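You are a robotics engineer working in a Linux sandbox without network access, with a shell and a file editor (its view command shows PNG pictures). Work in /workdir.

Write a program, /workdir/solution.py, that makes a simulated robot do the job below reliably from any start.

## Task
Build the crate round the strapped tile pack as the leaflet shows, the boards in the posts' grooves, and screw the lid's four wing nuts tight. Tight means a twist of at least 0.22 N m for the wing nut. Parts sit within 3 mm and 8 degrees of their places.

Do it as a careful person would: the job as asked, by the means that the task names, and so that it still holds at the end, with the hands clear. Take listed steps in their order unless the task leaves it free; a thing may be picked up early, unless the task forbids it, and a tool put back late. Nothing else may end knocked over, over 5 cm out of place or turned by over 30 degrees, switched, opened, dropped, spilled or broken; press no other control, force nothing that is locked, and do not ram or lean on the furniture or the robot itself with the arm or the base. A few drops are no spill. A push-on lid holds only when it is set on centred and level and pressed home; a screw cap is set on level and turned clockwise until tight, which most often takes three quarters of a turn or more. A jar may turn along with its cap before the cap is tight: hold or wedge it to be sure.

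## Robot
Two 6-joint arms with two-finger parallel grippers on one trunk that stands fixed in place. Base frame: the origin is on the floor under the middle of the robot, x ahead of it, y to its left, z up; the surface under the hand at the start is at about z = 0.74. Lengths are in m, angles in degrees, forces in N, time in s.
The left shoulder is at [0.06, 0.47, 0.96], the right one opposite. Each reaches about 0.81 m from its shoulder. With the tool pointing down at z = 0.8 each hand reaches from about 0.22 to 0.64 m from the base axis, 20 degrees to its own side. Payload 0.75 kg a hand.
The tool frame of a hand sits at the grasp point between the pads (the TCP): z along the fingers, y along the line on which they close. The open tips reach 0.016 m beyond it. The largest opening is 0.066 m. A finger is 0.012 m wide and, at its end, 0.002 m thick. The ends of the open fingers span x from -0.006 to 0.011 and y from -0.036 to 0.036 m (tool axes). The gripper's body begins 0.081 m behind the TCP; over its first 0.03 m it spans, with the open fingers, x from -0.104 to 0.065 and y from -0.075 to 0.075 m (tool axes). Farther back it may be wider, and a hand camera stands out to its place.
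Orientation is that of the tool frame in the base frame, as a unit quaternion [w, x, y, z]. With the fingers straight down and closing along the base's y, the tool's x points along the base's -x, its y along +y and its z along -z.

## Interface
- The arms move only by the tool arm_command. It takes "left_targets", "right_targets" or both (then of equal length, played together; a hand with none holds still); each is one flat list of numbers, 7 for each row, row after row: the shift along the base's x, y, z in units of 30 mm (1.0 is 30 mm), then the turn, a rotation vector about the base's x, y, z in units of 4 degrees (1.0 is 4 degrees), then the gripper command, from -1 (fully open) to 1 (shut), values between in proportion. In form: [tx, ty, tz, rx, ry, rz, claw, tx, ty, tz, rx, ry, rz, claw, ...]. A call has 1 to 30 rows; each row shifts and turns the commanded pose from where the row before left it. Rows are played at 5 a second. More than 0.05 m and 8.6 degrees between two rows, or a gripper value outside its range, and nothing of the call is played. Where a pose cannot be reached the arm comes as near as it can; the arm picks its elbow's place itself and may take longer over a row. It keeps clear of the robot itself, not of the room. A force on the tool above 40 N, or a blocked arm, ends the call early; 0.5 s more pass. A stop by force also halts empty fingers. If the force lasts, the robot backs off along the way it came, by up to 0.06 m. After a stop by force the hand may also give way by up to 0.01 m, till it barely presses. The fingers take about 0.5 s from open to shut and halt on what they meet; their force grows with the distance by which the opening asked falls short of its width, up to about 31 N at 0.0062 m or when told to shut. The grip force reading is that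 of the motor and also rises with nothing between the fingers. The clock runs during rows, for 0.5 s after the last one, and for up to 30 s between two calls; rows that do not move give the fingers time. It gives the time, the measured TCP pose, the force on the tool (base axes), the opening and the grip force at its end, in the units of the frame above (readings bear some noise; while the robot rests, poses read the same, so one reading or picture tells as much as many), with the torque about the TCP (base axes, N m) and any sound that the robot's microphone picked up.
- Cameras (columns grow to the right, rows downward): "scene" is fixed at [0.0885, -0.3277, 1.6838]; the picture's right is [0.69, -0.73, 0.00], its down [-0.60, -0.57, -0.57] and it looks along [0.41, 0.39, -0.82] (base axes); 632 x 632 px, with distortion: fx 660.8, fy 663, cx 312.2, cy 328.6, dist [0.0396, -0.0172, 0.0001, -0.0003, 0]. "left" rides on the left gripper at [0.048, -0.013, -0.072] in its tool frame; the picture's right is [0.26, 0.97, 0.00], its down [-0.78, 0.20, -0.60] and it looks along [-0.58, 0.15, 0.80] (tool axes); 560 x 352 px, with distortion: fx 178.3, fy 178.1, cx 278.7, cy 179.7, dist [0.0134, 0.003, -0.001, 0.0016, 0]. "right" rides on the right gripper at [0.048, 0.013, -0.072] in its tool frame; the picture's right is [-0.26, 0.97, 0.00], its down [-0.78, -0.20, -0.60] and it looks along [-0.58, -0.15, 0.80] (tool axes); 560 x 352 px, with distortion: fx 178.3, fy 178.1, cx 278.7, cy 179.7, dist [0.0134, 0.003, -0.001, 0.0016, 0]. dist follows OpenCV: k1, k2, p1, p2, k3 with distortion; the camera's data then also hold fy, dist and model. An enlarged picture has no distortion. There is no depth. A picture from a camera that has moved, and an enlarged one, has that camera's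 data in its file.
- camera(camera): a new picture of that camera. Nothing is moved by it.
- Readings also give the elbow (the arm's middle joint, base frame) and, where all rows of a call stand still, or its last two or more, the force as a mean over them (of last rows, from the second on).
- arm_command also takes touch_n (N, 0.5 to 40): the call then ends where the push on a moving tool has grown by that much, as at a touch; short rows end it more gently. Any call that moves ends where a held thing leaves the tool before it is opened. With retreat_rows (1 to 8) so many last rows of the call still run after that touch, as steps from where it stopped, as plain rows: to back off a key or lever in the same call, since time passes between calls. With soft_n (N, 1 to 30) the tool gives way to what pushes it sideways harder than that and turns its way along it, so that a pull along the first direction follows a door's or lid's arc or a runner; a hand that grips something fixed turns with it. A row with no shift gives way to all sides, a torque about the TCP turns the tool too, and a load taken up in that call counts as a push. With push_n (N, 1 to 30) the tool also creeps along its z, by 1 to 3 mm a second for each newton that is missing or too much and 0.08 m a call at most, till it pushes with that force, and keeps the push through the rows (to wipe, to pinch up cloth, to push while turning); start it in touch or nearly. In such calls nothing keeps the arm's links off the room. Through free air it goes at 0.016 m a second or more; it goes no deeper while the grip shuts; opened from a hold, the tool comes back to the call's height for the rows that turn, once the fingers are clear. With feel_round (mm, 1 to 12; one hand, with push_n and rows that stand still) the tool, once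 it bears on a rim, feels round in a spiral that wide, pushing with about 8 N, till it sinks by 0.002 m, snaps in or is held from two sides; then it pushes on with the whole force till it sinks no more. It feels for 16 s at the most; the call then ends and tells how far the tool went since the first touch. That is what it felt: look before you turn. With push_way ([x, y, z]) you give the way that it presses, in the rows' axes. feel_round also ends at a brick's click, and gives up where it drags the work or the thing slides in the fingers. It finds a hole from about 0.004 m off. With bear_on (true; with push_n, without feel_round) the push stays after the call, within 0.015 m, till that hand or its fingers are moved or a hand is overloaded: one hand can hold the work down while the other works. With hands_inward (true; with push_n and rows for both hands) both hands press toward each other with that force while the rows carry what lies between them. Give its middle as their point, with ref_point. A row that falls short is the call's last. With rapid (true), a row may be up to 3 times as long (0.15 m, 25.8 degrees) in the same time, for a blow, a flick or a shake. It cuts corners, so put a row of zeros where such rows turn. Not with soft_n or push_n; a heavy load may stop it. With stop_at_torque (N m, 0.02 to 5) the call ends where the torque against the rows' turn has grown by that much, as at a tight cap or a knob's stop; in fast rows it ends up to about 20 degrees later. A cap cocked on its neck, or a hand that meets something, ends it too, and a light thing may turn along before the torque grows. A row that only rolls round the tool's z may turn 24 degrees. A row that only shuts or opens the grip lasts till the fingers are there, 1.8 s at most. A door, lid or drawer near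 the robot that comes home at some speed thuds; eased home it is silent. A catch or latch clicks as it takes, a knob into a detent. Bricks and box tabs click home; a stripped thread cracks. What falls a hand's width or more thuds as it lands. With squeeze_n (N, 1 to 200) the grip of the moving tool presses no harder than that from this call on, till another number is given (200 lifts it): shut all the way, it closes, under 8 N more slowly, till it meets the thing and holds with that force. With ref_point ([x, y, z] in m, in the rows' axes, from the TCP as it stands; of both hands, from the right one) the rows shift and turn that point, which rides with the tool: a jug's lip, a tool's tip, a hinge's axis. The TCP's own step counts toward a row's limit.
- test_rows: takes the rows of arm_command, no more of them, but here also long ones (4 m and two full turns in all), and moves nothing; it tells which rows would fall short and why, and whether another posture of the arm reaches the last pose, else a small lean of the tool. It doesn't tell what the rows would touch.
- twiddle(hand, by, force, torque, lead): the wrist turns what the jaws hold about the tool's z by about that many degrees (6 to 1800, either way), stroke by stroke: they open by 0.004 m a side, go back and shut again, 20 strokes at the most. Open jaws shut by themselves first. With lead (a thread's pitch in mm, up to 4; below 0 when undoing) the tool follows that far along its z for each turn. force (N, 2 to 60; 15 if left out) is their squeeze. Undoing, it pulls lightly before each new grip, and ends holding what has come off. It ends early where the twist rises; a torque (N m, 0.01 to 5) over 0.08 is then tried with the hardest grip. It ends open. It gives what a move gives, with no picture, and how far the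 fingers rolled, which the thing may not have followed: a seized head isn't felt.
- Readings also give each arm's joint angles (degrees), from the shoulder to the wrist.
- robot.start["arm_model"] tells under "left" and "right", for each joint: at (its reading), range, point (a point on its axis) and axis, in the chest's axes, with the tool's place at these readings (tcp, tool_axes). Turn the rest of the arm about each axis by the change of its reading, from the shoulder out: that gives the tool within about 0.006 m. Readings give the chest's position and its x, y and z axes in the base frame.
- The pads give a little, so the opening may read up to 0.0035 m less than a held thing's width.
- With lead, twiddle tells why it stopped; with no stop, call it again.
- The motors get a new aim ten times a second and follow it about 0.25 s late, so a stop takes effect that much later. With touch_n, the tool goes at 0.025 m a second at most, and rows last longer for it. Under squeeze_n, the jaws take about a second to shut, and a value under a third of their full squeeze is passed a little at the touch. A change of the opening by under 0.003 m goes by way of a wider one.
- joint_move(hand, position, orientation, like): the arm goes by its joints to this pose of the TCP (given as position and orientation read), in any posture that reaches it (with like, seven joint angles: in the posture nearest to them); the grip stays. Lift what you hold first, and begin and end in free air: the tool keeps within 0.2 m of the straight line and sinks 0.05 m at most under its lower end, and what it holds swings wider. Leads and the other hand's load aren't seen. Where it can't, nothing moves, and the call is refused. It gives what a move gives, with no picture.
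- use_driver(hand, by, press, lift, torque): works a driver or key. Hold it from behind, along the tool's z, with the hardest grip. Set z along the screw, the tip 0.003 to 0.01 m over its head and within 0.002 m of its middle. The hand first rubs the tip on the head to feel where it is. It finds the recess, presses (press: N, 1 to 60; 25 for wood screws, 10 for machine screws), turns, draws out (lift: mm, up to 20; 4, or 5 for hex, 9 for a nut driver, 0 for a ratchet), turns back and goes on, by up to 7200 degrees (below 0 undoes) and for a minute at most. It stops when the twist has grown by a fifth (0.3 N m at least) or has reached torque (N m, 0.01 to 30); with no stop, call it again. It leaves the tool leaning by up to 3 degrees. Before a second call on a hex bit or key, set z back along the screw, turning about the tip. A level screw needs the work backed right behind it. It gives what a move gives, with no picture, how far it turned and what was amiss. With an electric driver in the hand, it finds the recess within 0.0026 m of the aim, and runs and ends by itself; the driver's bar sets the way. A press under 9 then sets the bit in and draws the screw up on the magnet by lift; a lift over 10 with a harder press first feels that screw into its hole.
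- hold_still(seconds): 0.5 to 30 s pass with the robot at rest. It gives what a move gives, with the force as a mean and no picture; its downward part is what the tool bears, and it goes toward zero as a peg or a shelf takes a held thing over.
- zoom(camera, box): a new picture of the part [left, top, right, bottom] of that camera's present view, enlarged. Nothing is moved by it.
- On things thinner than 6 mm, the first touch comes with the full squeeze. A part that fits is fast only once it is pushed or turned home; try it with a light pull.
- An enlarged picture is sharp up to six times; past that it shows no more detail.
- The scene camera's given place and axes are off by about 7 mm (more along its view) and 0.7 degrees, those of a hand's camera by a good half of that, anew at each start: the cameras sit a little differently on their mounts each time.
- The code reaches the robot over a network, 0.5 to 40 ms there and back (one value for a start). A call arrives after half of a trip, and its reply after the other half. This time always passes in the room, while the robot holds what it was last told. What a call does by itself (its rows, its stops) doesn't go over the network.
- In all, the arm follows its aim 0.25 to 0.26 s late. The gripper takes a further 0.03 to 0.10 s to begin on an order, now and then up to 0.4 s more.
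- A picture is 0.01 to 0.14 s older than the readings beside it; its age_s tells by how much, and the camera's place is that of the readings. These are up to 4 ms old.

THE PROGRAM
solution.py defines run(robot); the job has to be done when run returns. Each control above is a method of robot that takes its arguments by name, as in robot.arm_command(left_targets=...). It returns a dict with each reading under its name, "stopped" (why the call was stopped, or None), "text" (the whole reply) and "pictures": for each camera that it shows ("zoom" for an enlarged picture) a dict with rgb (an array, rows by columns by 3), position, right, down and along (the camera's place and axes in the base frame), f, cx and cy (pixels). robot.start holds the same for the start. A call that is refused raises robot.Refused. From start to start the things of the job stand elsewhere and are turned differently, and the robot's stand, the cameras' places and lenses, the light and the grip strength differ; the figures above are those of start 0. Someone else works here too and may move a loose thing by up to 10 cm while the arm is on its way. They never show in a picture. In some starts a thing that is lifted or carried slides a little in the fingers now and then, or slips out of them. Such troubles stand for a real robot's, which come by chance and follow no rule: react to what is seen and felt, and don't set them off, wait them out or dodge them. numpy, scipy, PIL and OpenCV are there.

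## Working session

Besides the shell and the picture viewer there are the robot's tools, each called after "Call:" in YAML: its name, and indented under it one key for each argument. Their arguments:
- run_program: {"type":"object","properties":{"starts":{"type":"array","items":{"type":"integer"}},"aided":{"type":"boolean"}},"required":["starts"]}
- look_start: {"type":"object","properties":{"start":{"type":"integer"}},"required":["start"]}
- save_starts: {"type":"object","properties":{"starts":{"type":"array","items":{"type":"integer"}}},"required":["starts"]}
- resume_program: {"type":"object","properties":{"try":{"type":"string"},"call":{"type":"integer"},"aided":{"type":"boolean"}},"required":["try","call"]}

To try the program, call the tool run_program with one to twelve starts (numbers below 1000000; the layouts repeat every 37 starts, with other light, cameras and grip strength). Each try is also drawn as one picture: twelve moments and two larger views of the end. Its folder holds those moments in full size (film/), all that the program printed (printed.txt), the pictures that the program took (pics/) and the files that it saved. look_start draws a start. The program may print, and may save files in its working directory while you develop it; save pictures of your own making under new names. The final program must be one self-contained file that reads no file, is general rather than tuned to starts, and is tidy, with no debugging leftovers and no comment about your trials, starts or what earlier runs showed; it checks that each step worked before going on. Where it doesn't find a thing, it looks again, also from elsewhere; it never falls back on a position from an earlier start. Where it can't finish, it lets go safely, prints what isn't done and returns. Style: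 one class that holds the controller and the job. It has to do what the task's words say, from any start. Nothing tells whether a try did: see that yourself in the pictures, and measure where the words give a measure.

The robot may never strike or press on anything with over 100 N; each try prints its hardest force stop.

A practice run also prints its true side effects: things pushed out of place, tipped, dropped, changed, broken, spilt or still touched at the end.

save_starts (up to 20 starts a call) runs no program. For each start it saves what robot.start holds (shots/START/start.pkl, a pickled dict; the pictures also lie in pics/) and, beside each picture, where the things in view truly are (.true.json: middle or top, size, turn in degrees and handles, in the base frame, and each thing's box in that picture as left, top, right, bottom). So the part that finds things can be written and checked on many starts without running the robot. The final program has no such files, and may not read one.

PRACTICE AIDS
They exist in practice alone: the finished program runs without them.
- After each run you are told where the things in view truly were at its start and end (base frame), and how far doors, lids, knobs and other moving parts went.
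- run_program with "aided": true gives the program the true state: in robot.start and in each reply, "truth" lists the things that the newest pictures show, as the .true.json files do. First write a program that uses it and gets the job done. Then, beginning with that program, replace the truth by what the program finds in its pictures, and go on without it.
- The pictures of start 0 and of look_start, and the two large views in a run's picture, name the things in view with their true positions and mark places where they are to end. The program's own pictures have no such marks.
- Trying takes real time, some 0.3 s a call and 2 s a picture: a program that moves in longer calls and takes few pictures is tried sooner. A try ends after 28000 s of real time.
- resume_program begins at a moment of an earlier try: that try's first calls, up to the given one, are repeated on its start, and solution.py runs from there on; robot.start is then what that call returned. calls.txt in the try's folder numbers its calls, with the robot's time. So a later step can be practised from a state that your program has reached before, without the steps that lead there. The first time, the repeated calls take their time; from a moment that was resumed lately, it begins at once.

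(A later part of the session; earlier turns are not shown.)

```bash
cd /workdir/src; cat c_vision.py
```

```text
# ---------------------------------------------------------------- fitting shapes to pictures

def make_view(picture, camera, screens=(), doubt=None):
    """An undistorted picture with its gradients, the camera's pose and its doubt, and the things that hide parts of it."""
    lab = cv2.cvtColor(picture["rgb"].astype(np.float32) / 255, cv2.COLOR_RGB2Lab)
    gx, gy = gradients(lab)
    return Record(rgb=picture["rgb"], lab=lab, gx=gx, gy=gy, camera=camera, doubt=doubt, screens=list(screens),
                  focal=picture["f"], middle=np.array([picture["cx"], picture["cy"]]), size=np.array(lab.shape[1::-1]))


def gradients(lab):
    smooth = cv2.GaussianBlur(lab, (0, 0), 0.6)
    return cv2.Sobel(smooth, -1, 1, 0, scale=1 / 8), cv2.Sobel(smooth, -1, 0, 1, scale=1 / 8)


def pixels(view, points):
    """Pixels of points that are given in the camera's axes."""
    return view.middle + view.focal * points[..., :2] / np.maximum(points[..., 2:], 1e-3)


def blocked(points, eye, solids, shrink):
    """Which sight lines from the eye to the points pass through one of the boxes."""
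    ray = points - eye
    ray[np.abs(ray) < 1e-9] = 1e-9
    t0 = (solids[None, :, :3] + shrink - eye) / ray[:, None]
    t1 = (solids[None, :, 3:] - shrink - eye) / ray[:, None]
    near, far = np.minimum(t0, t1).max(2), np.maximum(t0, t1).min(2)
    return ((near < far) & (near < 1) & (near > 0)).any(1)


def outline(shape, eye):
    """Edge points and directions of a shape, with the flanks of its cylinders as seen from the eye."""
    points, tangents = [shape.points], [shape.tangents]
    for x, y, z0, z1, radius in shape.rods:
        way = eye[:2] - [x, y]
        flank = np.arccos(min(radius / np.hypot(*way), 1))
        heights = np.arange(z1 - MM, z0, -2.5 * MM)
        for a in np.arctan2(way[1], way[0]) + np.array([-flank, flank]):
            points.append(np.c_[np.tile([x + radius * np.cos(a), y + radius * np.sin(a)], (len(heights), 1)), heights])
            tangents.append(np.tile(UP, (len(heights), 1)))
    return np.vstack(points), np.vstack(tangents)


def seen_edges(view, shape, T, others=()):
    """The edge points of a shape at T that the view shows: their places, pixels and normals in the picture."""
    M = inverse(view.camera) @ T
    eye = inverse(M)[:3, 3]
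    points, tangents = outline(shape, eye)
    local = apply(M, points)
    uv = pixels(view, local)
    along = pixels(view, local + tangents @ M[:3, :3].T * 1e-4) - uv
    length = np.linalg.norm(along, axis=1) + 1e-12
    keep = (local[:, 2] > 0.01) & (uv > 2).all(1) & (uv < view.size - 3).all(1)
    keep &= length * local[:, 2] > 0.15e-4 * view.focal
    keep[keep] = ~blocked(points[keep], eye, shape.solids, 0.15 * MM)
    for other in itertools.chain(view.screens, others):
        N = inverse(other.T) @ T
        start, end = apply(N, eye), apply(N, shape.centre)
        share = np.clip((other.shape.centre - start) @ (end - start) / ((end - start) @ (end - start)), 0, 1)
        if np.linalg.norm(start + share * (end - start) - other.shape.centre) < other.shape.radius + shape.radius:
            keep[keep] = ~blocked(apply(N, points[keep]), start, other.shape.solids, 0.0)
    normals = np.c_[-along[:, 1], along[:, 0]] / length[:, None]
    return Record(points=points[keep], local=local[keep], uv=uv[keep], normals=normals[keep], R=M[:3, :3])


def edge_peaks(view, seen, reach):
    """Offsets and strengths of the picture's edges along the normals of the seen points."""
    steps = np.arange(-reach - 1, reach + 2)
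    grid = (seen.uv[:, None] + seen.normals[:, None] * steps[None, :, None]).astype(np.float32)
    gx, gy = (cv2.remap(g, grid, None, cv2.INTER_LINEAR) for g in (view.gx, view.gy))
    nx, ny = seen.normals[:, 0, None, None], seen.normals[:, 1, None, None]
    across, along = np.linalg.norm(gx * nx + gy * ny, axis=2), np.linalg.norm(gy * nx - gx * ny, axis=2)
    before, here, after = across[:, :-2], across[:, 1:-1], across[:, 2:]
    peak = (here >= before) & (here > after)
    offsets = steps[1:-1] + np.where(peak, 0.5 * (before - after) / np.minimum(before - 2 * here + after, -1e-6), 0)
    strength = np.maximum(here - 1.5 * along[:, 1:-1], 0) * peak
    return offsets, strength ** 2 / (strength ** 2 + 4)


def edge_matches(view, thing, others, reach):
    """The edges within reach of a thing's outline, and how the outline moves with the thing and with the camera."""
    seen = seen_edges(view, thing.shape, thing.T, others)
    if not len(seen.points):
        return None
    n, local = seen.normals, seen.local
    slope = np.c_[n, -(n * local[:, :2]).sum(1) / local[:, 2]] * view.focal / local[:, 2:]
    own, scale = slope @ seen.R, view.focal / np.median(local[:, 2])
    width = int(np.clip(np.ceil(reach * scale), 2, 40))
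    offset, strength = edge_peaks(view, seen, width)
    levers, facing = seen.points - thing.shape.centre, own[:, :2] ** 2 / (own ** 2).sum(1, keepdims=True)
    return Record(by_thing=np.c_[own, np.cross(levers, own)], offset=offset, strength=strength,
                  sides=np.c_[facing * (levers[:, :2] > 0), facing * (levers[:, :2] < 0)],
                  by_camera=-np.c_[slope, np.cross(local, slope)], width=width, blur=max(0.8, 0.25 * MM * scale))


def fit_things(views, things, reaches=(4, 2, 1, 0.6), others=()):
    """Moves things, and the cameras that are in doubt, until the things' edges lie on those of the views.

    A thing's spread is how far it may lie from where it was: three shifts and three turns about its middle, in its own
    axes. Each fit has the pose, the count of its edge points in view, the share of them that were found (score), that
    share on its weakest side, and the information matrix.
    """
    fits = [Record(shape=thing.shape, T=thing.T) for thing in things]
    views = [Record(**vars(view)) for view in views]
    doubt = next((view.doubt for view in views if view.doubt is not None), np.ones(6))
    stiffness = 1 / np.concatenate([thing.spread for thing in things] + [doubt]) ** 2
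    moved = np.zeros(len(stiffness))
    for reach in reaches:
        matches = []
        for view, (k, fit) in itertools.product(views, enumerate(fits)):
            match = edge_matches(view, fit, [*others, *fits[:k], *fits[k + 1:]], reach * MM)
            if match:
                match.thing, match.J = k, np.zeros((len(match.offset), len(moved)))
                match.J[:, 6 * k:6 * k + 6] = match.by_thing
                match.J[:, -6:] = match.by_camera * (view.doubt is not None)
                matches.append(match)
        x = np.zeros(len(moved))
        for narrowing in np.geomspace(0.6, 0.15, 6):
            information, pull = np.diag(stiffness), -stiffness * moved
            for m in matches:
                sigma = max(0.5, m.width * narrowing)
                weight = m.strength * np.exp(-(m.offset - (m.J @ x)[:, None]) ** 2 / (2 * sigma ** 2))
                total = weight.sum(1)
                trust = total / (total + 0.3) / (4 * sigma ** 2)
                information += m.J.T @ (m.J * trust[:, None])
                pull += m.J.T @ (trust * (weight * m.offset).sum(1) / (total + 1e-9))
            x = np.linalg.solve(information, pull)
        moved += x
        for fit, step in zip(fits, x.reshape(-1, 6)):
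            fit.T = fit.T @ pose(fit.shape.centre) @ small_pose(step) @ pose(-fit.shape.centre)
        for view in views:
            view.camera = view.camera @ small_pose(x[-6:] * (view.doubt is not None))
    for k, fit in enumerate(fits):
        own = [m for m in matches if m.thing == k]
        found = np.concatenate([[], *((m.strength * np.exp(-(m.offset - (m.J @ x)[:, None]) ** 2 / (2 * m.blur ** 2))).max(1) for m in own)])
        sides = np.vstack([np.zeros((0, 4)), *(m.sides for m in own)])
        fit.count, fit.score, fit.weakest = len(found), found.sum() / max(len(found), 1), (found @ sides / (sides.sum(0) + 1)).min()
        fit.information, fit.views = information[6 * k:6 * k + 6, 6 * k:6 * k + 6], views
    return fits


def fit_shape(views, shape, T, spread, reaches=(4, 2, 1, 0.6), others=()):
    return fit_things(views, [Record(shape=shape, T=T, spread=spread)], reaches, others)[0]


def best_fit(views, shape, starts, spread, reaches, others=(), good=0.58):
    """The best of the fits from several poses; that from the first is taken if it is good or nearly the best."""
    first = fit_shape(views, shape, starts[0], spread, reaches, others)
    if first.score > good:
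        return first
    rest = max((fit_shape(views, shape, T, spread, reaches, others) for T in starts[1:]), key=lambda fit: fit.score, default=first)
    return rest if rest.score > first.score + 0.06 else first


def fit_together(views, things, others):
    """Fits things to close views. The second one is tried from other poses too, as its edges can be mistaken for each other."""
    fits, part = fit_things(views, things, (4, 2, 1, 0.6, 0.4), others), things[1]
    middle, steady = pose(part.shape.centre), [Record(**{**vars(view), "doubt": None}) for view in fits[0].views]
    starts = [part.T @ middle @ pose(np.array([x, 0, z]) * MM, turn_y(pitch * DEG)) @ inverse(middle)
              for x, z, pitch in [(0, -7, 0), (0, 7, 0), *itertools.product([0], (-3.5, 0, 3.5), (-3, 0, 3)),
                                  *itertools.product((-4, 4), (-3.5, 0, 3.5), [0])]]
    better = best_fit(steady, part.shape, [fits[1].T, *starts], part.spread, (2, 0.8), [*others, fits[0], *fits[2:]], 0.55)
    if apart(better.T @ middle, fits[1].T @ middle) < (MM, np.inf) and apart(better.T, fits[1].T)[1] < DEG:
        return fits
    things = [Record(shape=thing.shape, T=fit.T, spread=thing.spread) for thing, fit in zip(things, [fits[0], better, *fits[2:]])]
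    return max(fits, fit_things(fits[0].views, things, (1.5, 1, 0.6, 0.4), others), key=lambda fits: fits[1].score)


def round_about(T, distance):
    """A pose, and eight more at that distance round it on the level."""
    return [T] + [pose(distance * turn_z(k * np.pi / 4)[0]) @ T for k in range(8)]


def spread_of(shift, height, tilt, yaw):
    """A spread from mm and degrees."""
    return np.array([shift * MM, shift * MM, height * MM, tilt * DEG, tilt * DEG, yaw * DEG])


def edge_layers(gx, gy, blur):
    """For eight directions, how much more edge there is near each pixel than round about."""
    layers, xx, xy, yy = [], (gx * gx).sum(2), (gx * gy).sum(2), (gy * gy).sum(2)
    for k in range(8):
        c, s = np.float32(np.cos(k * np.pi / 8)), np.float32(np.sin(k * np.pi / 8))
        across = np.clip(c * c * xx + 2 * c * s * xy + s * s * yy, 0, xx + yy)
        g = np.maximum(np.sqrt(across) - 1.5 * np.sqrt(xx + yy - across), 0)
        edge = cv2.GaussianBlur(cv2.dilate(g * g / (g * g + 9), np.ones((3, 3))), (0, 0), blur)
        layers.append(edge - 0.7 * cv2.blur(edge, (31, 31)))
    return np.array(layers)


def layer_of(normals):
    return np.round(np.arctan2(normals[:, 1], normals[:, 0]) / (np.pi / 8)).astype(int) % 8


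def slid_poses(view, shape, T, radius, others=(), count=3):
    """The poses, turned about the camera by up to radius pixels, at which the shape lies best on the picture."""
    seen = seen_edges(view, shape, T, others)
    if not len(seen.points):
        return []
    layers = np.pad(edge_layers(view.gx, view.gy, 2.0), ((0, 0), (radius, radius), (radius, radius)))
    votes = np.zeros((2 * radius + 1,) * 2, np.float32)
    for (u, v), k in zip(np.round(seen.uv).astype(int), layer_of(seen.normals)):
        votes += layers[k, v:v + 2 * radius + 1, u:u + 2 * radius + 1]
    rows, columns = np.nonzero(votes == cv2.dilate(votes, np.ones((9, 9))))
    start, poses = seen.uv.mean(0) - view.middle, []
    for i in np.argsort(-votes[rows, columns])[:count]:
        end = start + [columns[i] - radius, rows[i] - radius]
        turn = np.cross(unit(np.r_[start, view.focal]), unit(np.r_[end, view.focal]))
        poses.append(view.camera @ pose(R=rotation(turn)) @ inverse(view.camera) @ T)
    return poses


# ---------------------------------------------------------------- searching pictures for parts

def make_kind(shape, number, period, cell, least, colour=None, spots=(), foot=0.0, heading=0.0):
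    """A kind of part: how many there are, the turn after which it looks the same, and how it is recognised.

    cell is the grain of the search in mm, least the lowest score that counts, spots are places of the given colour.
    """
    return Record(shape=shape, number=number, period=period * DEG, cell=cell * MM, least=least, colour=colour,
                  spots=np.array(spots, float).reshape(-1, 3) * MM, foot=foot * MM, heading=heading)


KINDS = {
    "base": make_kind(base_shape(), 1, 180, 2.5, 0.45, "wood", [(0, 50, 28), (0, -50, 28)]),
    "leaflet": make_kind(leaflet_shape(), 1, 60, 5, 0.35),
    "lid": make_kind(lid_shape(), 1, 180, 2.5, 0.45, "wood", [(60, 0, 8), (-60, 0, 8)]),
    "pack": make_kind(pack_shape(), 1, 180, 1.5, 0.4, "green", [(12, 0, 100), (-12, 0, 100)]),
    "post": make_kind(post_shape(), 4, 360, 1, 0.45, "wood", [(-9, -9, 104), (10, -10, 104), (-10, 10, 104)]),
    "long board": make_kind(board_shape(132), 4, 180, 1.3, 0.33, "wood", [(x, 0, 52) for x in (-58, -20, 20, 58)], 8),
    "short board": make_kind(board_shape(92), 4, 180, 1.3, 0.33, "wood", [(x, 0, 52) for x in (-38, 0, 38)], 8),
    "nut": make_kind(nut_shape(), 4, 180, 0.9, 0.3, "grey", [(0, 0, 8.5), (0, 6, 8.5), (0, -6, 8.5)]),
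}
BASE, RACK, PLATE, NOTCHES = KINDS["base"].shape, rack_shape(), plate_shape(), notches_shape()
CRATE = make_shape(prism(rectangle(-100, 100, -80, 80), 0, 170), [solid(-100, 100, -80, 80, 0, 170)], 10)


def colour_mask(lab, colour):
    richness = np.hypot(lab[..., 1], lab[..., 2]) / (lab[..., 0] + 16)
    if colour == "wood":
        return (richness > 0.24) & (lab[..., 2] > lab[..., 1])
    return lab[..., 1] < -1 if colour == "green" else richness < 0.27


def top_edges(shape, cell):
    """The level edges that show from above, thinned out, as points and normals for each of the main heights."""
    p, boxes = shape.points[:, None], shape.solids
    under = ((p[..., :2] > boxes[:, :2] - 0.5 * MM) & (p[..., :2] < boxes[:, 3:5] + 0.5 * MM)).all(2)
    keep = (np.abs(shape.tangents[:, 2]) < 0.01) & ~(under & (boxes[:, 5] > p[..., 2] + 2 * MM)).any(1)
    points, normals = shape.points[keep], shape.tangents[keep] @ turn_z(np.pi / 2)
    levels = np.round(points[:, 2] / (2 * cell))
    heights, counts = np.unique(levels, return_counts=True)
    stride = int(np.ceil(len(points) / 90))
    return [(points[levels == z][::stride], normals[levels == z][::stride]) for z in heights[counts > 0.1 * len(points)]]


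def from_above(view, image, height, low, cell, size):
    """What the picture shows of a level plane, on a grid whose columns and rows run along x and y."""
    M = inverse(view.camera)
    K = np.array([[view.focal, 0, view.middle[0]], [0, view.focal, view.middle[1]], [0, 0, 1]])
    H = K @ np.c_[M[:3, :2] * cell, apply(M, [*low, height])]
    return cv2.warpPerspective(image, H, size, flags=cv2.INTER_LINEAR | cv2.WARP_INVERSE_MAP)


def likely_poses(view, kind, area, taken=(), count=8):
    """The places and turns on the table, within an area (low and high corner), where the view looks most like the kind."""
    shape, cell, z = kind.shape, kind.cell, TABLE + kind.foot
    rays = np.c_[(box_corners((0, 0), view.size) - view.middle) / view.focal, np.ones(4)] @ view.camera[:3, :3].T
    spots = view.camera[:2, 3] + rays[:, :2] * (view.camera[2, 3] - z) / np.maximum(-rays[:, 2:], 0.05)
    low, high = np.maximum(area[0], spots.min(0) - 0.05), np.minimum(area[1], spots.max(0) + 0.05)
    if (high - low).min() < 4 * cell:
        return []
    border = int(np.hypot(*np.maximum(shape.high, -shape.low)[:2]) / cell) + 2
    columns, rows = ((high - low) / cell).astype(int).tolist()
    grid = (low - border * cell, cell, (columns + 2 * border, rows + 2 * border))
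    shrink = cell * view.focal / np.linalg.norm(view.camera[:3, 3] - [*(low + high) / 2, z])
    lab = cv2.GaussianBlur(view.lab, (0, 0), max(0.3, 0.4 * shrink))

    def shifted(image, points):
        return [image[..., v:v + rows:2, u:u + columns:2] for u, v in np.round(points[:, :2] / cell).astype(int) + border]

    templates = []
    for points, normals in top_edges(shape, cell):
        inside = cv2.erode(from_above(view, np.ones(lab.shape[:2], np.uint8), z + points[0, 2], *grid), np.ones((7, 7)))
        gx, gy = (g * inside[..., None] for g in gradients(from_above(view, lab, z + points[0, 2], *grid)))
        templates.append((points, normals, edge_layers(gx, gy, 1.0)))
    free = np.ones(grid[2][::-1], np.uint8)
    if kind.colour:
        painted = colour_mask(from_above(view, lab, z + kind.spots[0, 2], *grid), kind.colour)
        free = cv2.dilate(painted.astype(np.uint8), np.ones((3, 3)))
    for thing in taken:
        footprint = (apply(thing.T, thing.shape.corners)[:, :2] - grid[0]) / cell
        cv2.fillConvexPoly(free, cv2.convexHull(footprint.astype(np.int32)), 0)
    yaws = kind.heading + np.linspace(-0.5, 0.5, int(kind.period * border / 2.5), endpoint=False) * kind.period
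    best, best_yaw = np.zeros((2, (rows + 1) // 2, (columns + 1) // 2), np.float32)
    for yaw in yaws:
        R, votes = turn_z(yaw).T, np.zeros_like(best)
        for points, normals, layers in templates:
            for piece, k in zip(shifted(layers, points @ R), layer_of(normals @ R)):
                votes += piece[k]
        for piece in shifted(free, kind.spots @ R):
            votes *= piece
        best_yaw[votes > best] = yaw
        best = np.maximum(best, votes)
    floor = max(0.4 * best.max(), 0.1 * sum(len(points) for points, _, _ in templates))
    v, u = np.nonzero((best == cv2.dilate(best, np.ones((7, 7)))) & (best > floor))
    return [raised(on_table(*(low + 2 * cell * np.array([u[i], v[i]])), best_yaw[v[i], u[i]]), kind.foot)
            for i in np.argsort(-best[v, u])[:count]]


def overlapping(a, b):
    """Whether the middle or an end of one thing lies over the footprint of the other."""
    for one, other in ((a, b), (b, a)):
        probes = one.shape.centre + np.outer([-0.3, 0, 0.3], [one.shape.high[0] - one.shape.low[0], 0, 0])
        p = apply(inverse(other.T) @ one.T, probes)[:, :2]
        if ((p > other.shape.low[:2] - 4 * MM) & (p < other.shape.high[:2] + 4 * MM)).all(1).any():
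            return True
    return False


def find_parts(view, kind, number, area, known=(), slack=1.0):
    """Up to that many places, apart from the known things, where a part of the kind may stand; the likeliest first.

    slack widens the heights and tilts allowed, for cameras whose poses are less sure.
    """
    spread, grain = spread_of(8, 1.5 * slack, 0.4 * slack, 8), kind.cell / MM
    fits = [fit_shape([view], kind.shape, T, spread, (3 * grain * slack, 3 * grain, 2 * grain, grain, 0.6), known)
            for T in likely_poses(view, kind, area, known, number + 3)]
    chosen, size = [], len(kind.shape.points)
    for fit in sorted(fits, key=lambda fit: -fit.score * fit.count / (fit.count + 0.1 * size)):
        if (fit.score > 0.7 * kind.least and fit.count > min(0.15 * size, 150)
                and not any(overlapping(fit, other) for other in [*known, *chosen])):
            chosen.append(fit)
    return chosen[:number]


def closest_fit(view, kind, starts, others, reaches):
    """The fit of a part that stands at about one of the poses or, if it is a post, is turned from there by quarter turns."""
    fit = best_fit([view], kind.shape, starts, spread_of(4, 1, 0.5, 4), reaches, others)
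    if kind is KINDS["post"]:
        turns = [fit.T @ pose(R=turn_z(k * np.pi / 2)) for k in range(4)]
        T = max(turns, key=lambda T: fit_shape([view], NOTCHES, T, spread_of(0.2, 0.2, 0.1, 0.3), (0.6,), others).score)
        fit = fit_shape([view], kind.shape, T, spread_of(2, 1, 0.5, 2), reaches[-2:], others)
    return fit
```

```bash
cd /workdir/src; cat e_control.py f_look.py
```

```text
# ---------------------------------------------------------------- the controller and the job

class CrateBuilder:
    """Controls the two arms and builds the crate. Poses are true ones in the base frame, unless named as read.

    A step that goes wrong raises RuntimeError; the job then looks again and takes the step anew.
    """

    def __init__(self, robot):
        self.robot = robot
        self.arms = []
        for hand in HANDS:
            read = reading_pose(robot.start, hand)
            mount = inverse(read) @ picture_pose(robot.start["pictures"][hand])
            self.arms.append(Record(hand=hand, side=np.sign(SHOULDER[hand][1]), stand=pose(SHOULDER[hand]),
                                    offsets=np.zeros(6), stated_mount=mount, mount=mount, aim=read, aim_known=False,
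                                    trim=np.zeros(6), claw=-1.0, held=None, grip=None, hold=None))
        self.arms[0].other, self.arms[1].other = self.arms[::-1]
        self.lenses = robot.start["pictures"]
        self.sightings = []
        self.base = Record(kind="base", shape=BASE, T=None)
        self.front = None
        self.lost = None
        self.slack = None
        self.seated = []
        self.loose = []
        self.mishaps = []
        self.fixtures = [Record(shape=PLATE, T=pose())]
        self.note(robot.start)

    # ------------------------------------------------------------ readings and plain motion

    def note(self, reply):
        """Takes in the readings of a reply."""
        for arm in self.arms:
            arm.read = reading_joints(reply, arm.hand)
            arm.gap = reply[arm.hand + "_finger_gap"]
            arm.twist = -self.tool(arm)[:3, 2] @ reply[arm.hand + "_ft_torque"]
        return reply

    @staticmethod
    def joints(arm):
        return arm.read + arm.offsets

    def tool(self, arm):
        return tool_at(arm.stand, self.joints(arm))

    def send(self, moves, turn_limit=8.4 * DEG, **options):
        """Plays lists of aims, in read poses, for one or both arms, and returns why the robot stopped, if it did.

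        At a stop the robot drops the aims of both arms.
        """
        arms = [arm for arm, _ in moves]
        last, steps = [arm.aim for arm in arms], []
        for k in range(max(len(aims) for _, aims in moves)):
            goals = [aims[min(k, len(aims) - 1)] for _, aims in moves]
            distance, angle = np.max([apart(a, b) for a, b in zip(last, goals)], axis=0)
            parts = int(max(distance / 0.049, angle / turn_limit)) + 1
            steps += [[between(a, b, (i + 1) / parts) for a, b in zip(last, goals)] for i in range(parts)]
            last = goals
        for first in range(0, len(steps), 30):
            targets = {arm.hand + "_targets": [] for arm in arms}
            for step in steps[first:first + 30]:
                for arm, T in zip(arms, step):
                    turn = rotation_vector(T[:3, :3] @ arm.aim[:3, :3].T)
                    targets[arm.hand + "_targets"] += np.r_[(T - arm.aim)[:3, 3] / 0.03, turn / (4 * DEG), arm.claw].tolist()
                    arm.aim = T
            stopped = self.note(self.robot.arm_command(**targets, **options))["stopped"]
            if stopped:
                self.trace("stopped", stopped)
                for arm in self.arms:
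                    arm.aim, arm.aim_known = self.aim_for(arm, self.joints(arm), 0), False
                return stopped
        return None

    @staticmethod
    def aim_for(arm, q, ways):
        """The aim that brings the joints to q when each comes there the given way."""
        sag, play = sag_and_play(q)
        return tool_at(pose(SHOULDER[arm.hand]), q - arm.offsets + arm.trim + sag + ways * play)

    def renew_aim(self, arm):
        """Sets the robot's aim outright, in free air, so that it is known again. Where that is refused, the estimate stays."""
        aim = self.aim_for(arm, self.joints(arm), 0)
        turn = rotation_vector(aim[:3, :3])
        half = np.linalg.norm(turn) / 2
        with contextlib.suppress(self.robot.Refused):
            self.note(self.robot.joint_move(hand=arm.hand, position=aim[:3, 3].tolist(),
                                            orientation=np.r_[np.cos(half), unit(turn) * np.sin(half)].tolist(),
                                            like=np.insert(arm.read * JOINT_SIGNS[arm.hand] / DEG, 2, 0).tolist()))
            arm.aim, arm.aim_known = aim, True

    def follow(self, *paths, learn=0.5, **options):
        """Moves arms along paths of joint angles, with the aim led ahead against friction."""
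        moves = []
        for arm, path in paths:
            path = np.vstack([self.joints(arm), path])
            steps = np.diff(path, axis=0)
            ways = np.sign(steps) * (np.abs(steps).sum(0) > 0.05 * DEG)
            for k in range(1, len(ways)):
                ways[k] = np.where(ways[k] == 0, ways[k - 1], ways[k])
            moves.append((arm, [self.aim_for(arm, q, way) for q, way in zip(path, np.vstack([ways[:1], ways]))]))
        stopped = self.send(moves, **options)
        for arm, path in paths:
            if not stopped and arm.aim_known:
                arm.trim += learn * np.clip(path[-1] - self.joints(arm), -2 * DEG, 2 * DEG)
        return stopped

    def straight_path(self, arm, goal, step=0.025, start=None):
        start = self.tool(arm) if start is None else start
        distance, angle = apart(start, goal)
        count = int(np.ceil(max(distance / step, angle / (6.5 * DEG), 1e-3)))
        return [joints_for(arm.stand, between(start, goal, (k + 1) / count)) for k in range(count)]

    @staticmethod
    def joint_path(arm, start, goal, step):
        poses = [tool_at(arm.stand, q) for q in np.linspace(start, goal, 9)]
        distance, angle = np.max([apart(a, b) for a, b in zip(poses, poses[1:])], axis=0) * 8
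        return list(np.linspace(start, goal, int(np.ceil(max(distance, angle * 0.32, abs(goal - start)[2] * 0.25) / step)) + 1)[1:])

    def slide(self, arm, goal, step=0.004, learn=0.0):
        """Moves the tool straight to a near goal; returns how far above it the tool has stayed."""
        self.follow((arm, self.straight_path(arm, goal, step)), learn=learn)
        return (self.tool(arm) - goal)[2, 3]

    def come_over(self, arm, goal, points=((0, 0, 0),), tolerance=0.6 * MM, tries=10):
        """Comes down on the goal in free air, again and again, until the tool's points are on their plumb lines.

        Each time every joint first backs off through its play, so that it answers to a small correction.
        """
        distance, angle = apart(self.tool(arm), goal)
        if distance > 0.015 or angle > 2 * DEG:
            self.slide(arm, raised(goal, 0.009), 0.012, 0.8)
        trim, misses = arm.trim.copy(), 0
        for attempt in range(tries):
            stop = raised(goal, 0.003 * (attempt == 0 and distance > 0.008))
            q = joints_for(arm.stand, stop)
            way = q - joints_for(arm.stand, raised(stop, 0.005))
            ways = np.where(np.abs(way) > 0.02 * DEG, np.sign(way), 1)
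            way = ways * np.maximum(np.abs(way), 0.12 * DEG)
            cycle = ((1, -1), (1.6, -1.1), (1.6, -1.1), (1.6, 0.8), (0.8, 1), (0, 1))
            stopped = self.send([(arm, [self.aim_for(arm, q - back * way, lead * ways) for back, lead in cycle])])
            errors, allowed = apply(goal, points) - apply(self.tool(arm), points), tolerance * (1 + attempt / tries)
            misses += bool(stopped) or np.abs(errors).max() > 0.012
            if misses > 3:
                arm.trim = trim
                raise RuntimeError("the %s arm has met something" % arm.hand)
            if stopped:
                self.renew_aim(arm)
                continue
            arm.trim += np.clip(q - self.joints(arm), -2 * DEG, 2 * DEG) * max(0.35, 1 / (1 + attempt))
            self.trace("over", errors, pose_change(inverse(goal) @ self.tool(arm))[3:])
            if np.hypot(*errors.T[:2]).max() < allowed and np.abs(errors[:, 2]).max() < 1.5 * MM + allowed:
                return

    def set_gap(self, arm, gap, **options):
        arm.claw = claw_for(gap)
        self.send([(arm, [arm.aim])], **options)

    def roll(self, arm, angle, step=8 * DEG, **options):
        """Turns the tool about its own axis; returns why the robot stopped, if it did."""
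        step = step if arm.aim_known else min(step, 8 * DEG)
        angles = np.linspace(0, angle, int(abs(angle) / step) + 2)[1:]
        return self.send([(arm, [arm.aim @ pose(R=turn_z(a)) for a in angles])], 23 * DEG, **options)

    # ------------------------------------------------------------ moving among the things on the table

    def things(self, *left_out):
        """All that is known to stand on the table, but for the given things and those in a hand."""
        crate = [] if self.base.T is None else [self.base, *built_on(self.base.T, self.seated)]
        return without(crate + self.fixtures + self.loose, *left_out, *(arm.held for arm in self.arms))

    @staticmethod
    def reach(arm, T):
        q = joints_for(arm.stand, T)
        return q if within_reach(q) else None

    @staticmethod
    def load_points(arm):
        return None if arm.held is None else apply(arm.grip, arm.held.shape.points)

    def lifted(self, arm, q, height):
        """Joint angles that have the tool that much higher: straight up while the elbow stays bent, then by the shoulder."""
        T = tool_at(arm.stand, q)
        for straight in np.linspace(height, 0, 7):
            higher = self.reach(arm, raised(T, straight)) if straight else q.copy()
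            if higher is not None and (higher[2] > BENT or not straight):
                higher[1] -= (height - straight) / max(np.hypot(*(T - arm.stand)[:2, 3]), 0.2)
                return higher

    def rise(self, arm):
        """Goes straight up until the hand and its load are well above all that stands near, or the other arm is in the way."""
        start = self.joints(arm)
        height = rise_to_clear(height_map(self.things(), WIDE), arm_points(arm.stand, start, arm.gap, self.load_points(arm)))
        if height > 0:
            path = (self.lifted(arm, start, h) for h in np.linspace(0, height + 0.004, int(height / 0.012) + 3)[1:])
            path = list(itertools.takewhile(lambda q: self.keeps_apart(arm, q), path))
            if path:
                self.follow((arm, path), learn=0)

    def keeps_apart(self, arm, q, least=0.008):
        """Whether the arm with these joint angles has that much room from the other one, or else hardly less than now."""
        others = arm_balls(arm.other.stand, self.joints(arm.other))
        now, then = (room_between(arm_balls(arm.stand, angles), others) for angles in (self.joints(arm), q))
        return then > min(least, now - 0.005)

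    def route(self, arm, end, least=0.008):
        """Joint angles by way of which the arm gets past the other arm and over the things, and down to the end; or None."""
        start, load, heights = self.joints(arm), self.load_points(arm), height_map(self.things(), WIDE)
        ends = [(q, arm_points(arm.stand, q, arm.gap, load)) for q in (start, end)]
        near = apart(tool_at(arm.stand, start), tool_at(arm.stand, end))[0] < 0.06
        for level in [0] * int(near) + list(np.arange(0.86, 1.1, 0.03)):
            rises = [max(0, level - points[:, 2].min(), rise_to_clear(heights, points)) for _, points in ends]
            high = [self.lifted(arm, q, rise) for (q, _), rise in zip(ends, rises)]
            corners = [start, *high, *(self.lifted(arm, end, h) for h in np.arange(rises[1] - 0.04, 0.01, -0.04)), end]
            legs = [self.joint_path(arm, a, b, 0.014) for a, b in zip(corners, corners[1:])]
            if (all(rise_to_clear(heights, arm_points(arm.stand, q, arm.gap, load)) < (-0.02 if level else 0.004) for q in legs[1])
                    and all(self.keeps_apart(arm, q, least) for leg in legs for q in leg)):
                return corners
        return None

    def travel(self, arm, goal, other_yields=True):
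        """Takes the tool to a goal in free air. The joints' friction can set off the force stop; it then goes on more slowly."""
        column = swept_balls(arm, [raised(goal, height) for height in (-0.06, 0, 0.06)])
        if other_yields and room_between(column, arm_balls(arm.other.stand, self.joints(arm.other))) < 0.025:
            self.send_away(arm.other)
        for step in (0.018, 0.014, 0.01, 0.01, 0.01) if burdened(arm) else (0.028 if arm.held else 0.04, 0.018, 0.012):
            self.rise(arm)
            if not arm.aim_known:
                self.renew_aim(arm)
            end = joints_for(arm.stand, goal)
            corners = self.route(arm, end)
            if corners is None and other_yields:
                self.send_away(arm.other)
            for least in (0.008, 0, -0.006, -0.012):
                corners = corners or self.route(arm, end, least)
            if corners is None:
                raise RuntimeError("no free way for the %s arm" % arm.hand)
            legs = [self.joint_path(arm, a, b, step) for a, b in zip(corners, corners[1:])]
            path = [q for leg in legs if leg for q in leg + leg[-1:]]
            if not path or not self.follow((arm, path)):
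                return
            if end[2] - self.joints(arm)[2] > 10 * DEG:
                self.tuck_in(arm)
        raise RuntimeError("the %s arm was stopped on its way" % arm.hand)

    def tuck_in(self, arm):
        """Bends a stretched arm one joint at a time, since friction in shoulder and elbow at once reads as a great force."""
        heights = height_map(self.things(), WIDE)
        for change in np.array([(0, -8, 0, 0, 8, 0), (0, 0, 12, 0, -12, 0)]) * DEG:
            if not arm.aim_known:
                self.renew_aim(arm)
            q = self.joints(arm) + change
            points = arm_points(arm.stand, q, arm.gap, self.load_points(arm))
            if within_reach(q) and self.keeps_apart(arm, q) and rise_to_clear(heights, points) < 0.01:
                self.follow((arm, self.joint_path(arm, self.joints(arm), q, 0.012)), learn=0)

    @staticmethod
    def parking_pose(arm):
        return pointing([0.3, 0.5 * arm.side, 1.08], 7 * DEG * arm.side, 0)

    def parked(self, arm):
        return apart(self.tool(arm), self.parking_pose(arm))[0] < 0.05

    def park(self, arm, **options):
        if not self.parked(arm):
            self.travel(arm, self.parking_pose(arm), **options)

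    def send_away(self, arm):
        """Parks an arm that is in the other one's way, if need be after the other one."""
        try:
            self.park(arm, other_yields=False)
        except RuntimeError:
            self.park(arm.other, other_yields=False)
            self.park(arm, other_yields=False)

    # ------------------------------------------------------------ cameras and calibration

    def camera(self, arm):
        return self.tool(arm) @ arm.mount

    def screens(self):
        """The grippers, which hide parts of every picture."""
        return [Record(shape=gripper_shape(round(arm.gap / MM)), T=self.tool(arm)) for arm in self.arms]

    def snap(self, arm, points, margin=0.01, most=4.0, doubt=None):
        """A picture that covers the points, enlarged up to so many times, from an arm's camera or else the scene camera."""
        name = arm.hand if arm else "scene"
        lens = self.lenses[name]
        camera = self.camera(arm) if arm else picture_pose(lens)
        size, local = np.array(lens["rgb"].shape[1::-1]), apply(inverse(camera), points)
        depth = np.maximum(local[:, 2:], 0.02)
        low = np.clip(((local[:, :2] - margin) / depth).min(0) * lens["f"] + [lens["cx"], lens["cy"]], 0, size)
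        high = np.clip(((local[:, :2] + margin) / depth).max(0) * lens["f"] + [lens["cx"], lens["cy"]], 0, size)
        half = size * np.clip(((high - low) / size).max(), 1 / most, 1) / 2
        middle = np.clip((low + high) / 2, half, size - half)
        box = [int(v) for v in np.round(np.r_[middle - half, middle + half])]
        return make_view(self.robot.zoom(camera=name, box=box)["pictures"]["zoom"], camera, self.screens(), doubt)

    @staticmethod
    def viewpoint(arm, eye, target, roll=0.0, off_axis=12 * DEG, aside=0.0):
        """Tool pose that has the camera at the eye and the target in the part of its picture above the fingers."""
        way = unit(np.asarray(target, float) - eye)
        outward = np.asarray(eye)[:2] - arm.stand[:2, 3]
        level = turn_z(np.arctan2(outward[1], outward[0]) + np.pi / 2)[:, 0]
        side = unit(level - way * (level @ way))
        R = np.array([np.cross(side, way), side, way]).T @ turn_z(roll) @ rotation([aside, 0, 0]) @ turn_y(off_axis)
        return pose(eye - R @ arm.mount[:3, 3], R)

    def look_down(self, arm, place, radius, height=0.38, swing=0.0):
        """A picture of a round patch of the table, from as nearly above it as the arm reaches, or from one side."""
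        target = np.r_[place[:2], TABLE + 0.03]
        outward = unit((target - arm.stand[:3, 3]) * [1, 1, 0])
        for back in np.arange(0, 0.6, 0.02):
            eye = target + UP * height - back * outward + swing * np.cross(UP, outward)
            goal = self.viewpoint(arm, eye, target, off_axis=9 * DEG)
            q = self.reach(arm, goal)
            if q is not None and q[2] > BENT and abs(goal[1, 3]) < 0.56:
                self.travel(arm, goal)
                return self.snap(arm, target + radius * np.array([turn_z(k * np.pi / 4)[0] for k in range(8)]), 0)
        return None

    def scan_for_base(self):
        """Finds the base roughly, with the scene camera or else with those of the hands."""
        area, kind = np.array([[0.2, -0.35], [0.8, 0.35]]), KINDS["base"]
        views = (self.look_down(arm, (x, y), 0.24, 0.42) for x in (0.48, 0.36, 0.6) for y in (0.04, -0.08, 0.16) for arm in self.arms)
        for view in filter(None, itertools.chain([self.snap(None, box_corners((0.17, -0.3, TABLE), (0.75, 0.3, 0.8)))], views)):
            for fit in find_parts(view, kind, 1, area, slack=5):
                if fit.score > kind.least:
                    self.base.T = levelled(fit.T)
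                    return
        raise RuntimeError("the crate's base is not to be seen")

    def sight_base(self, arm, margin):
        """Finds the base in a picture of the hand's camera and keeps the sighting for the calibration."""
        view = self.snap(arm, apply(self.base.T, BASE.corners), margin, 6)
        radius = int(view.focal * 1.5 * margin / np.linalg.norm((view.camera - self.base.T)[:3, 3])) + 5
        fits = [fit_shape([view], BASE, T, spread_of(20, 20, 6, 6), (9, 5, 2.5, 1.2, 0.6))
                for T in slid_poses(view, BASE, self.base.T, radius)]
        best = max(fits, key=lambda fit: fit.score, default=None)
        self.trace("sight", view, best)
        if best is None or best.score < 0.48 or best.count < 300:
            return False
        doubt = np.linalg.inv(best.information) * 4 + np.diag(spread_of(0.2, 0.2, 0.04, 0.04)) ** 2
        self.sightings.append(Record(arm=arm, read=arm.read, M=inverse(view.camera) @ best.T,
                                     weight=np.linalg.cholesky(np.linalg.inv(doubt)).T))
        return True

    def calibrate(self):
        """Fits each arm's joint offsets, camera mount and stand, and the base's place, to the sightings of the base.

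        Returns how far each sighting is from agreeing, in its own standard deviations.
        """
        middle = pose(BASE.centre)
        own_spread = np.r_[np.full(6, 2.5 * DEG), spread_of(3, 6, 0.35, 0.35), spread_of(3, 2, 0.35, 0.01)]
        spread = np.r_[own_spread, own_spread, 0.05, 0.05, 0.2]

        def settings(x, arm):
            own = x[:18] if arm is self.arms[0] else x[18:36]
            return own[:6], arm.stated_mount @ small_pose(own[6:12]), pose(SHOULDER[arm.hand]) @ small_pose(own[12:])

        def base_at(x):
            return self.base.T @ pose([*x[36:38], 0], turn_z(x[38]))

        def misfit(x):
            errors, T = [], base_at(x) @ middle
            for sighting in self.sightings:
                offsets, mount, stand = settings(x, sighting.arm)
                seen = tool_at(stand, sighting.read + offsets) @ mount @ sighting.M @ middle
                errors.append(sighting.weight @ pose_change(inverse(seen) @ T))
            return np.array(errors)

        x = np.zeros(len(spread))
        for round_ in range(6):
            errors = misfit(x)
            trust = 1 / np.sqrt(1 + (errors ** 2).sum(1, keepdims=True) / 30) if round_ > 1 else 1
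            J = np.array([((misfit(x + step) - errors) * trust).ravel() for step in np.eye(len(x)) * 1e-6]).T / 1e-6
            x -= np.linalg.solve(J.T @ J + np.diag(spread ** -2), J.T @ (errors * trust).ravel() + x / spread ** 2)
        errors = np.linalg.norm(misfit(x), axis=1)
        for arm in self.arms:
            arm.offsets, arm.mount, arm.stand = settings(x, arm)
        self.base.T = base_at(x)
        return errors

    def learn_arms(self):
        """Looks at the base from many postures of each arm, to learn where its camera and fingers truly are."""
        postures = [(0, 0.36, 1.17, 0), (-22, 0.3, 1.22, 35), (-20, 0.45, 1.1, 75), (0, 0.24, 1.08, 30), (22, 0.32, 1.2, -20),
                    (18, 0.44, 1.09, -70), (0, 0.41, 1.21, -45), (0, 0.46, 1.08, 5), (-28, 0.38, 1.08, -15), (26, 0.38, 1.07, 40)]
        self.sightings = []
        for arm in self.arms:
            found = 0
            for swing, radius, height, roll in postures:
                way = self.base.T[:2, 3] - arm.stand[:2, 3]
                eye = np.r_[arm.stand[:2, 3] + radius * turn_z(arm.side * swing * DEG)[:2, :2] @ unit(way), height]
                goal = self.viewpoint(arm, eye, self.base.T[:3, 3] + 0.05 * UP, arm.side * roll * DEG, 18 * DEG)
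                if self.reach(arm, goal) is not None:
                    self.travel(arm, goal)
                    if self.sight_base(arm, 0.05 if found < 2 else 0.02):
                        found += 1
                        errors = self.calibrate()
            self.park(arm)
            self.trace("calibrated", arm, found, errors)
            if found < 5 or np.sort(errors)[-2] > 8:
                raise RuntimeError("the %s arm's sightings of the base do not agree" % arm.hand)

    # ------------------------------------------------------------ finding the parts

    def missing(self, name):
        return KINDS[name].number - sum(part.kind == name for part in self.loose + self.seated)

    def all_found(self):
        return not any(map(self.missing, HOLDS))

    def take_stock(self, arm, place, radius=0.15, height=0.38, swing=0.0):
        """Looks at a patch of the table, and adds the missing parts that an enlarged picture bears out."""
        view = None if self.all_found() else self.look_down(arm, place, radius, height, swing)
        for name in filter(self.missing, HOLDS if view else ()):
            kind = KINDS[name]
            guesses = find_parts(view, kind, self.missing(name) + 1, WORK_AREA, [thing for thing in self.things() if thing.shape is not RACK])
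            for guess in itertools.takewhile(lambda _: self.missing(name), guesses):
                close, others = self.snap(arm, apply(guess.T, kind.shape.corners), 0.01, 6), self.things() + without(guesses, guess)
                fit = closest_fit(close, kind, [guess.T], others, (2, 1, 0.5))
                self.trace("stock", name, guess, close, fit, others)
                if fit.score > kind.least and fit.weakest > 0.18 and fit.count > 0.2 * len(kind.shape.points):
                    self.loose.append(Record(kind=name, shape=fit.shape, T=levelled(fit.T, kind.foot), score=fit.score))
                    if kind.foot:
                        self.fixtures.append(Record(shape=RACK, T=levelled(fit.T)))

    def survey(self):
        """Looks the table over, again from other sides while parts are missing."""
        if len(self.fixtures) == 1:
            view = self.snap(None, box_corners((0.55, -0.35, TABLE), (1.0, 0.45, 1.0)))
            leaflets = find_parts(view, KINDS["leaflet"], 1, np.array([[0.45, -0.4], [1.0, 0.45]]), slack=3)
            self.fixtures += [Record(shape=fit.shape, T=levelled(fit.T)) for fit in leaflets]
        places = ((0.54, 0.26), (0.35, 0.24), (0.3, 0.04), (0.5, 0.04), (0.7, 0.2), (0.7, 0.44), (0.5, 0.48), (0.3, 0.44), (0.42, 0.64))
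        for (height, swing, shift), arm in itertools.product(((0.38, 0, 0), (0.33, 0.08, 0.07), (0.33, -0.08, -0.07)), self.arms):
            for x, y in places:
                self.take_stock(arm, (x, (y + shift) * arm.side), 0.15, height, swing)
            self.park(arm)
        if not self.all_found():
            raise RuntimeError("not all parts are to be seen: " + ", ".join(filter(self.missing, HOLDS)))

    def find_front(self):
        """Finds the table's front edge: the first long straight edge between the parts and the robot."""
        view = self.look_down(self.arms[0], (0.3, 0.0), 0.17)
        self.front = min(apply(thing.T, thing.shape.corners)[:, 0].min() for thing in [self.base, *self.loose])
        strip = from_above(view, view.lab, TABLE, np.array([0.15, -0.1]), 2 * MM, (int((self.front - 0.15) / (2 * MM)), 100))
        edges = np.flatnonzero(np.median(np.linalg.norm(gradients(strip)[0], axis=2), axis=0) > 1.5)
        if len(edges):
            self.front = 0.15 + 2 * MM * edges[-1]
        self.trace("front", self.front)

    def find_crate(self):
        """Finds the crate, as far as it is built, after it has been pushed or moved."""
        kind = make_kind(self.crate_shape(self.seated), 1, 180, 2.5, 0.33, heading=yaw_of(self.base.T))
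        place = self.base.T[:2, 3]
        for swing, arm in itertools.product((0, 0.08, -0.08), self.arms[::1 if place[1] > 0 else -1]):
            self.park(arm.other)
            view = None if arm.held else self.look_down(arm, place, 0.22, 0.45, swing)
            for fit in find_parts(view, kind, 1, place + [[-0.13], [0.13]], slack=2) if view else ():
                self.trace("refit", view, self.base, fit, ())
                if fit.score > kind.least:
                    self.base.T, self.lost = levelled(fit.T), None
                    return
        raise RuntimeError("the crate is not to be seen")

    def search(self):
        """Looks for what was lost round the place where it was last seen, then all over the table."""
        for swing in (0, 0.08, -0.08):
            self.take_stock(self.arms[int(self.lost.T[1, 3] < 0)], self.lost.T[:2, 3], 0.18, 0.38, swing)
        if not self.all_found():
            self.survey()
        self.lost = None

    def trace(self, *what):
        pass
```

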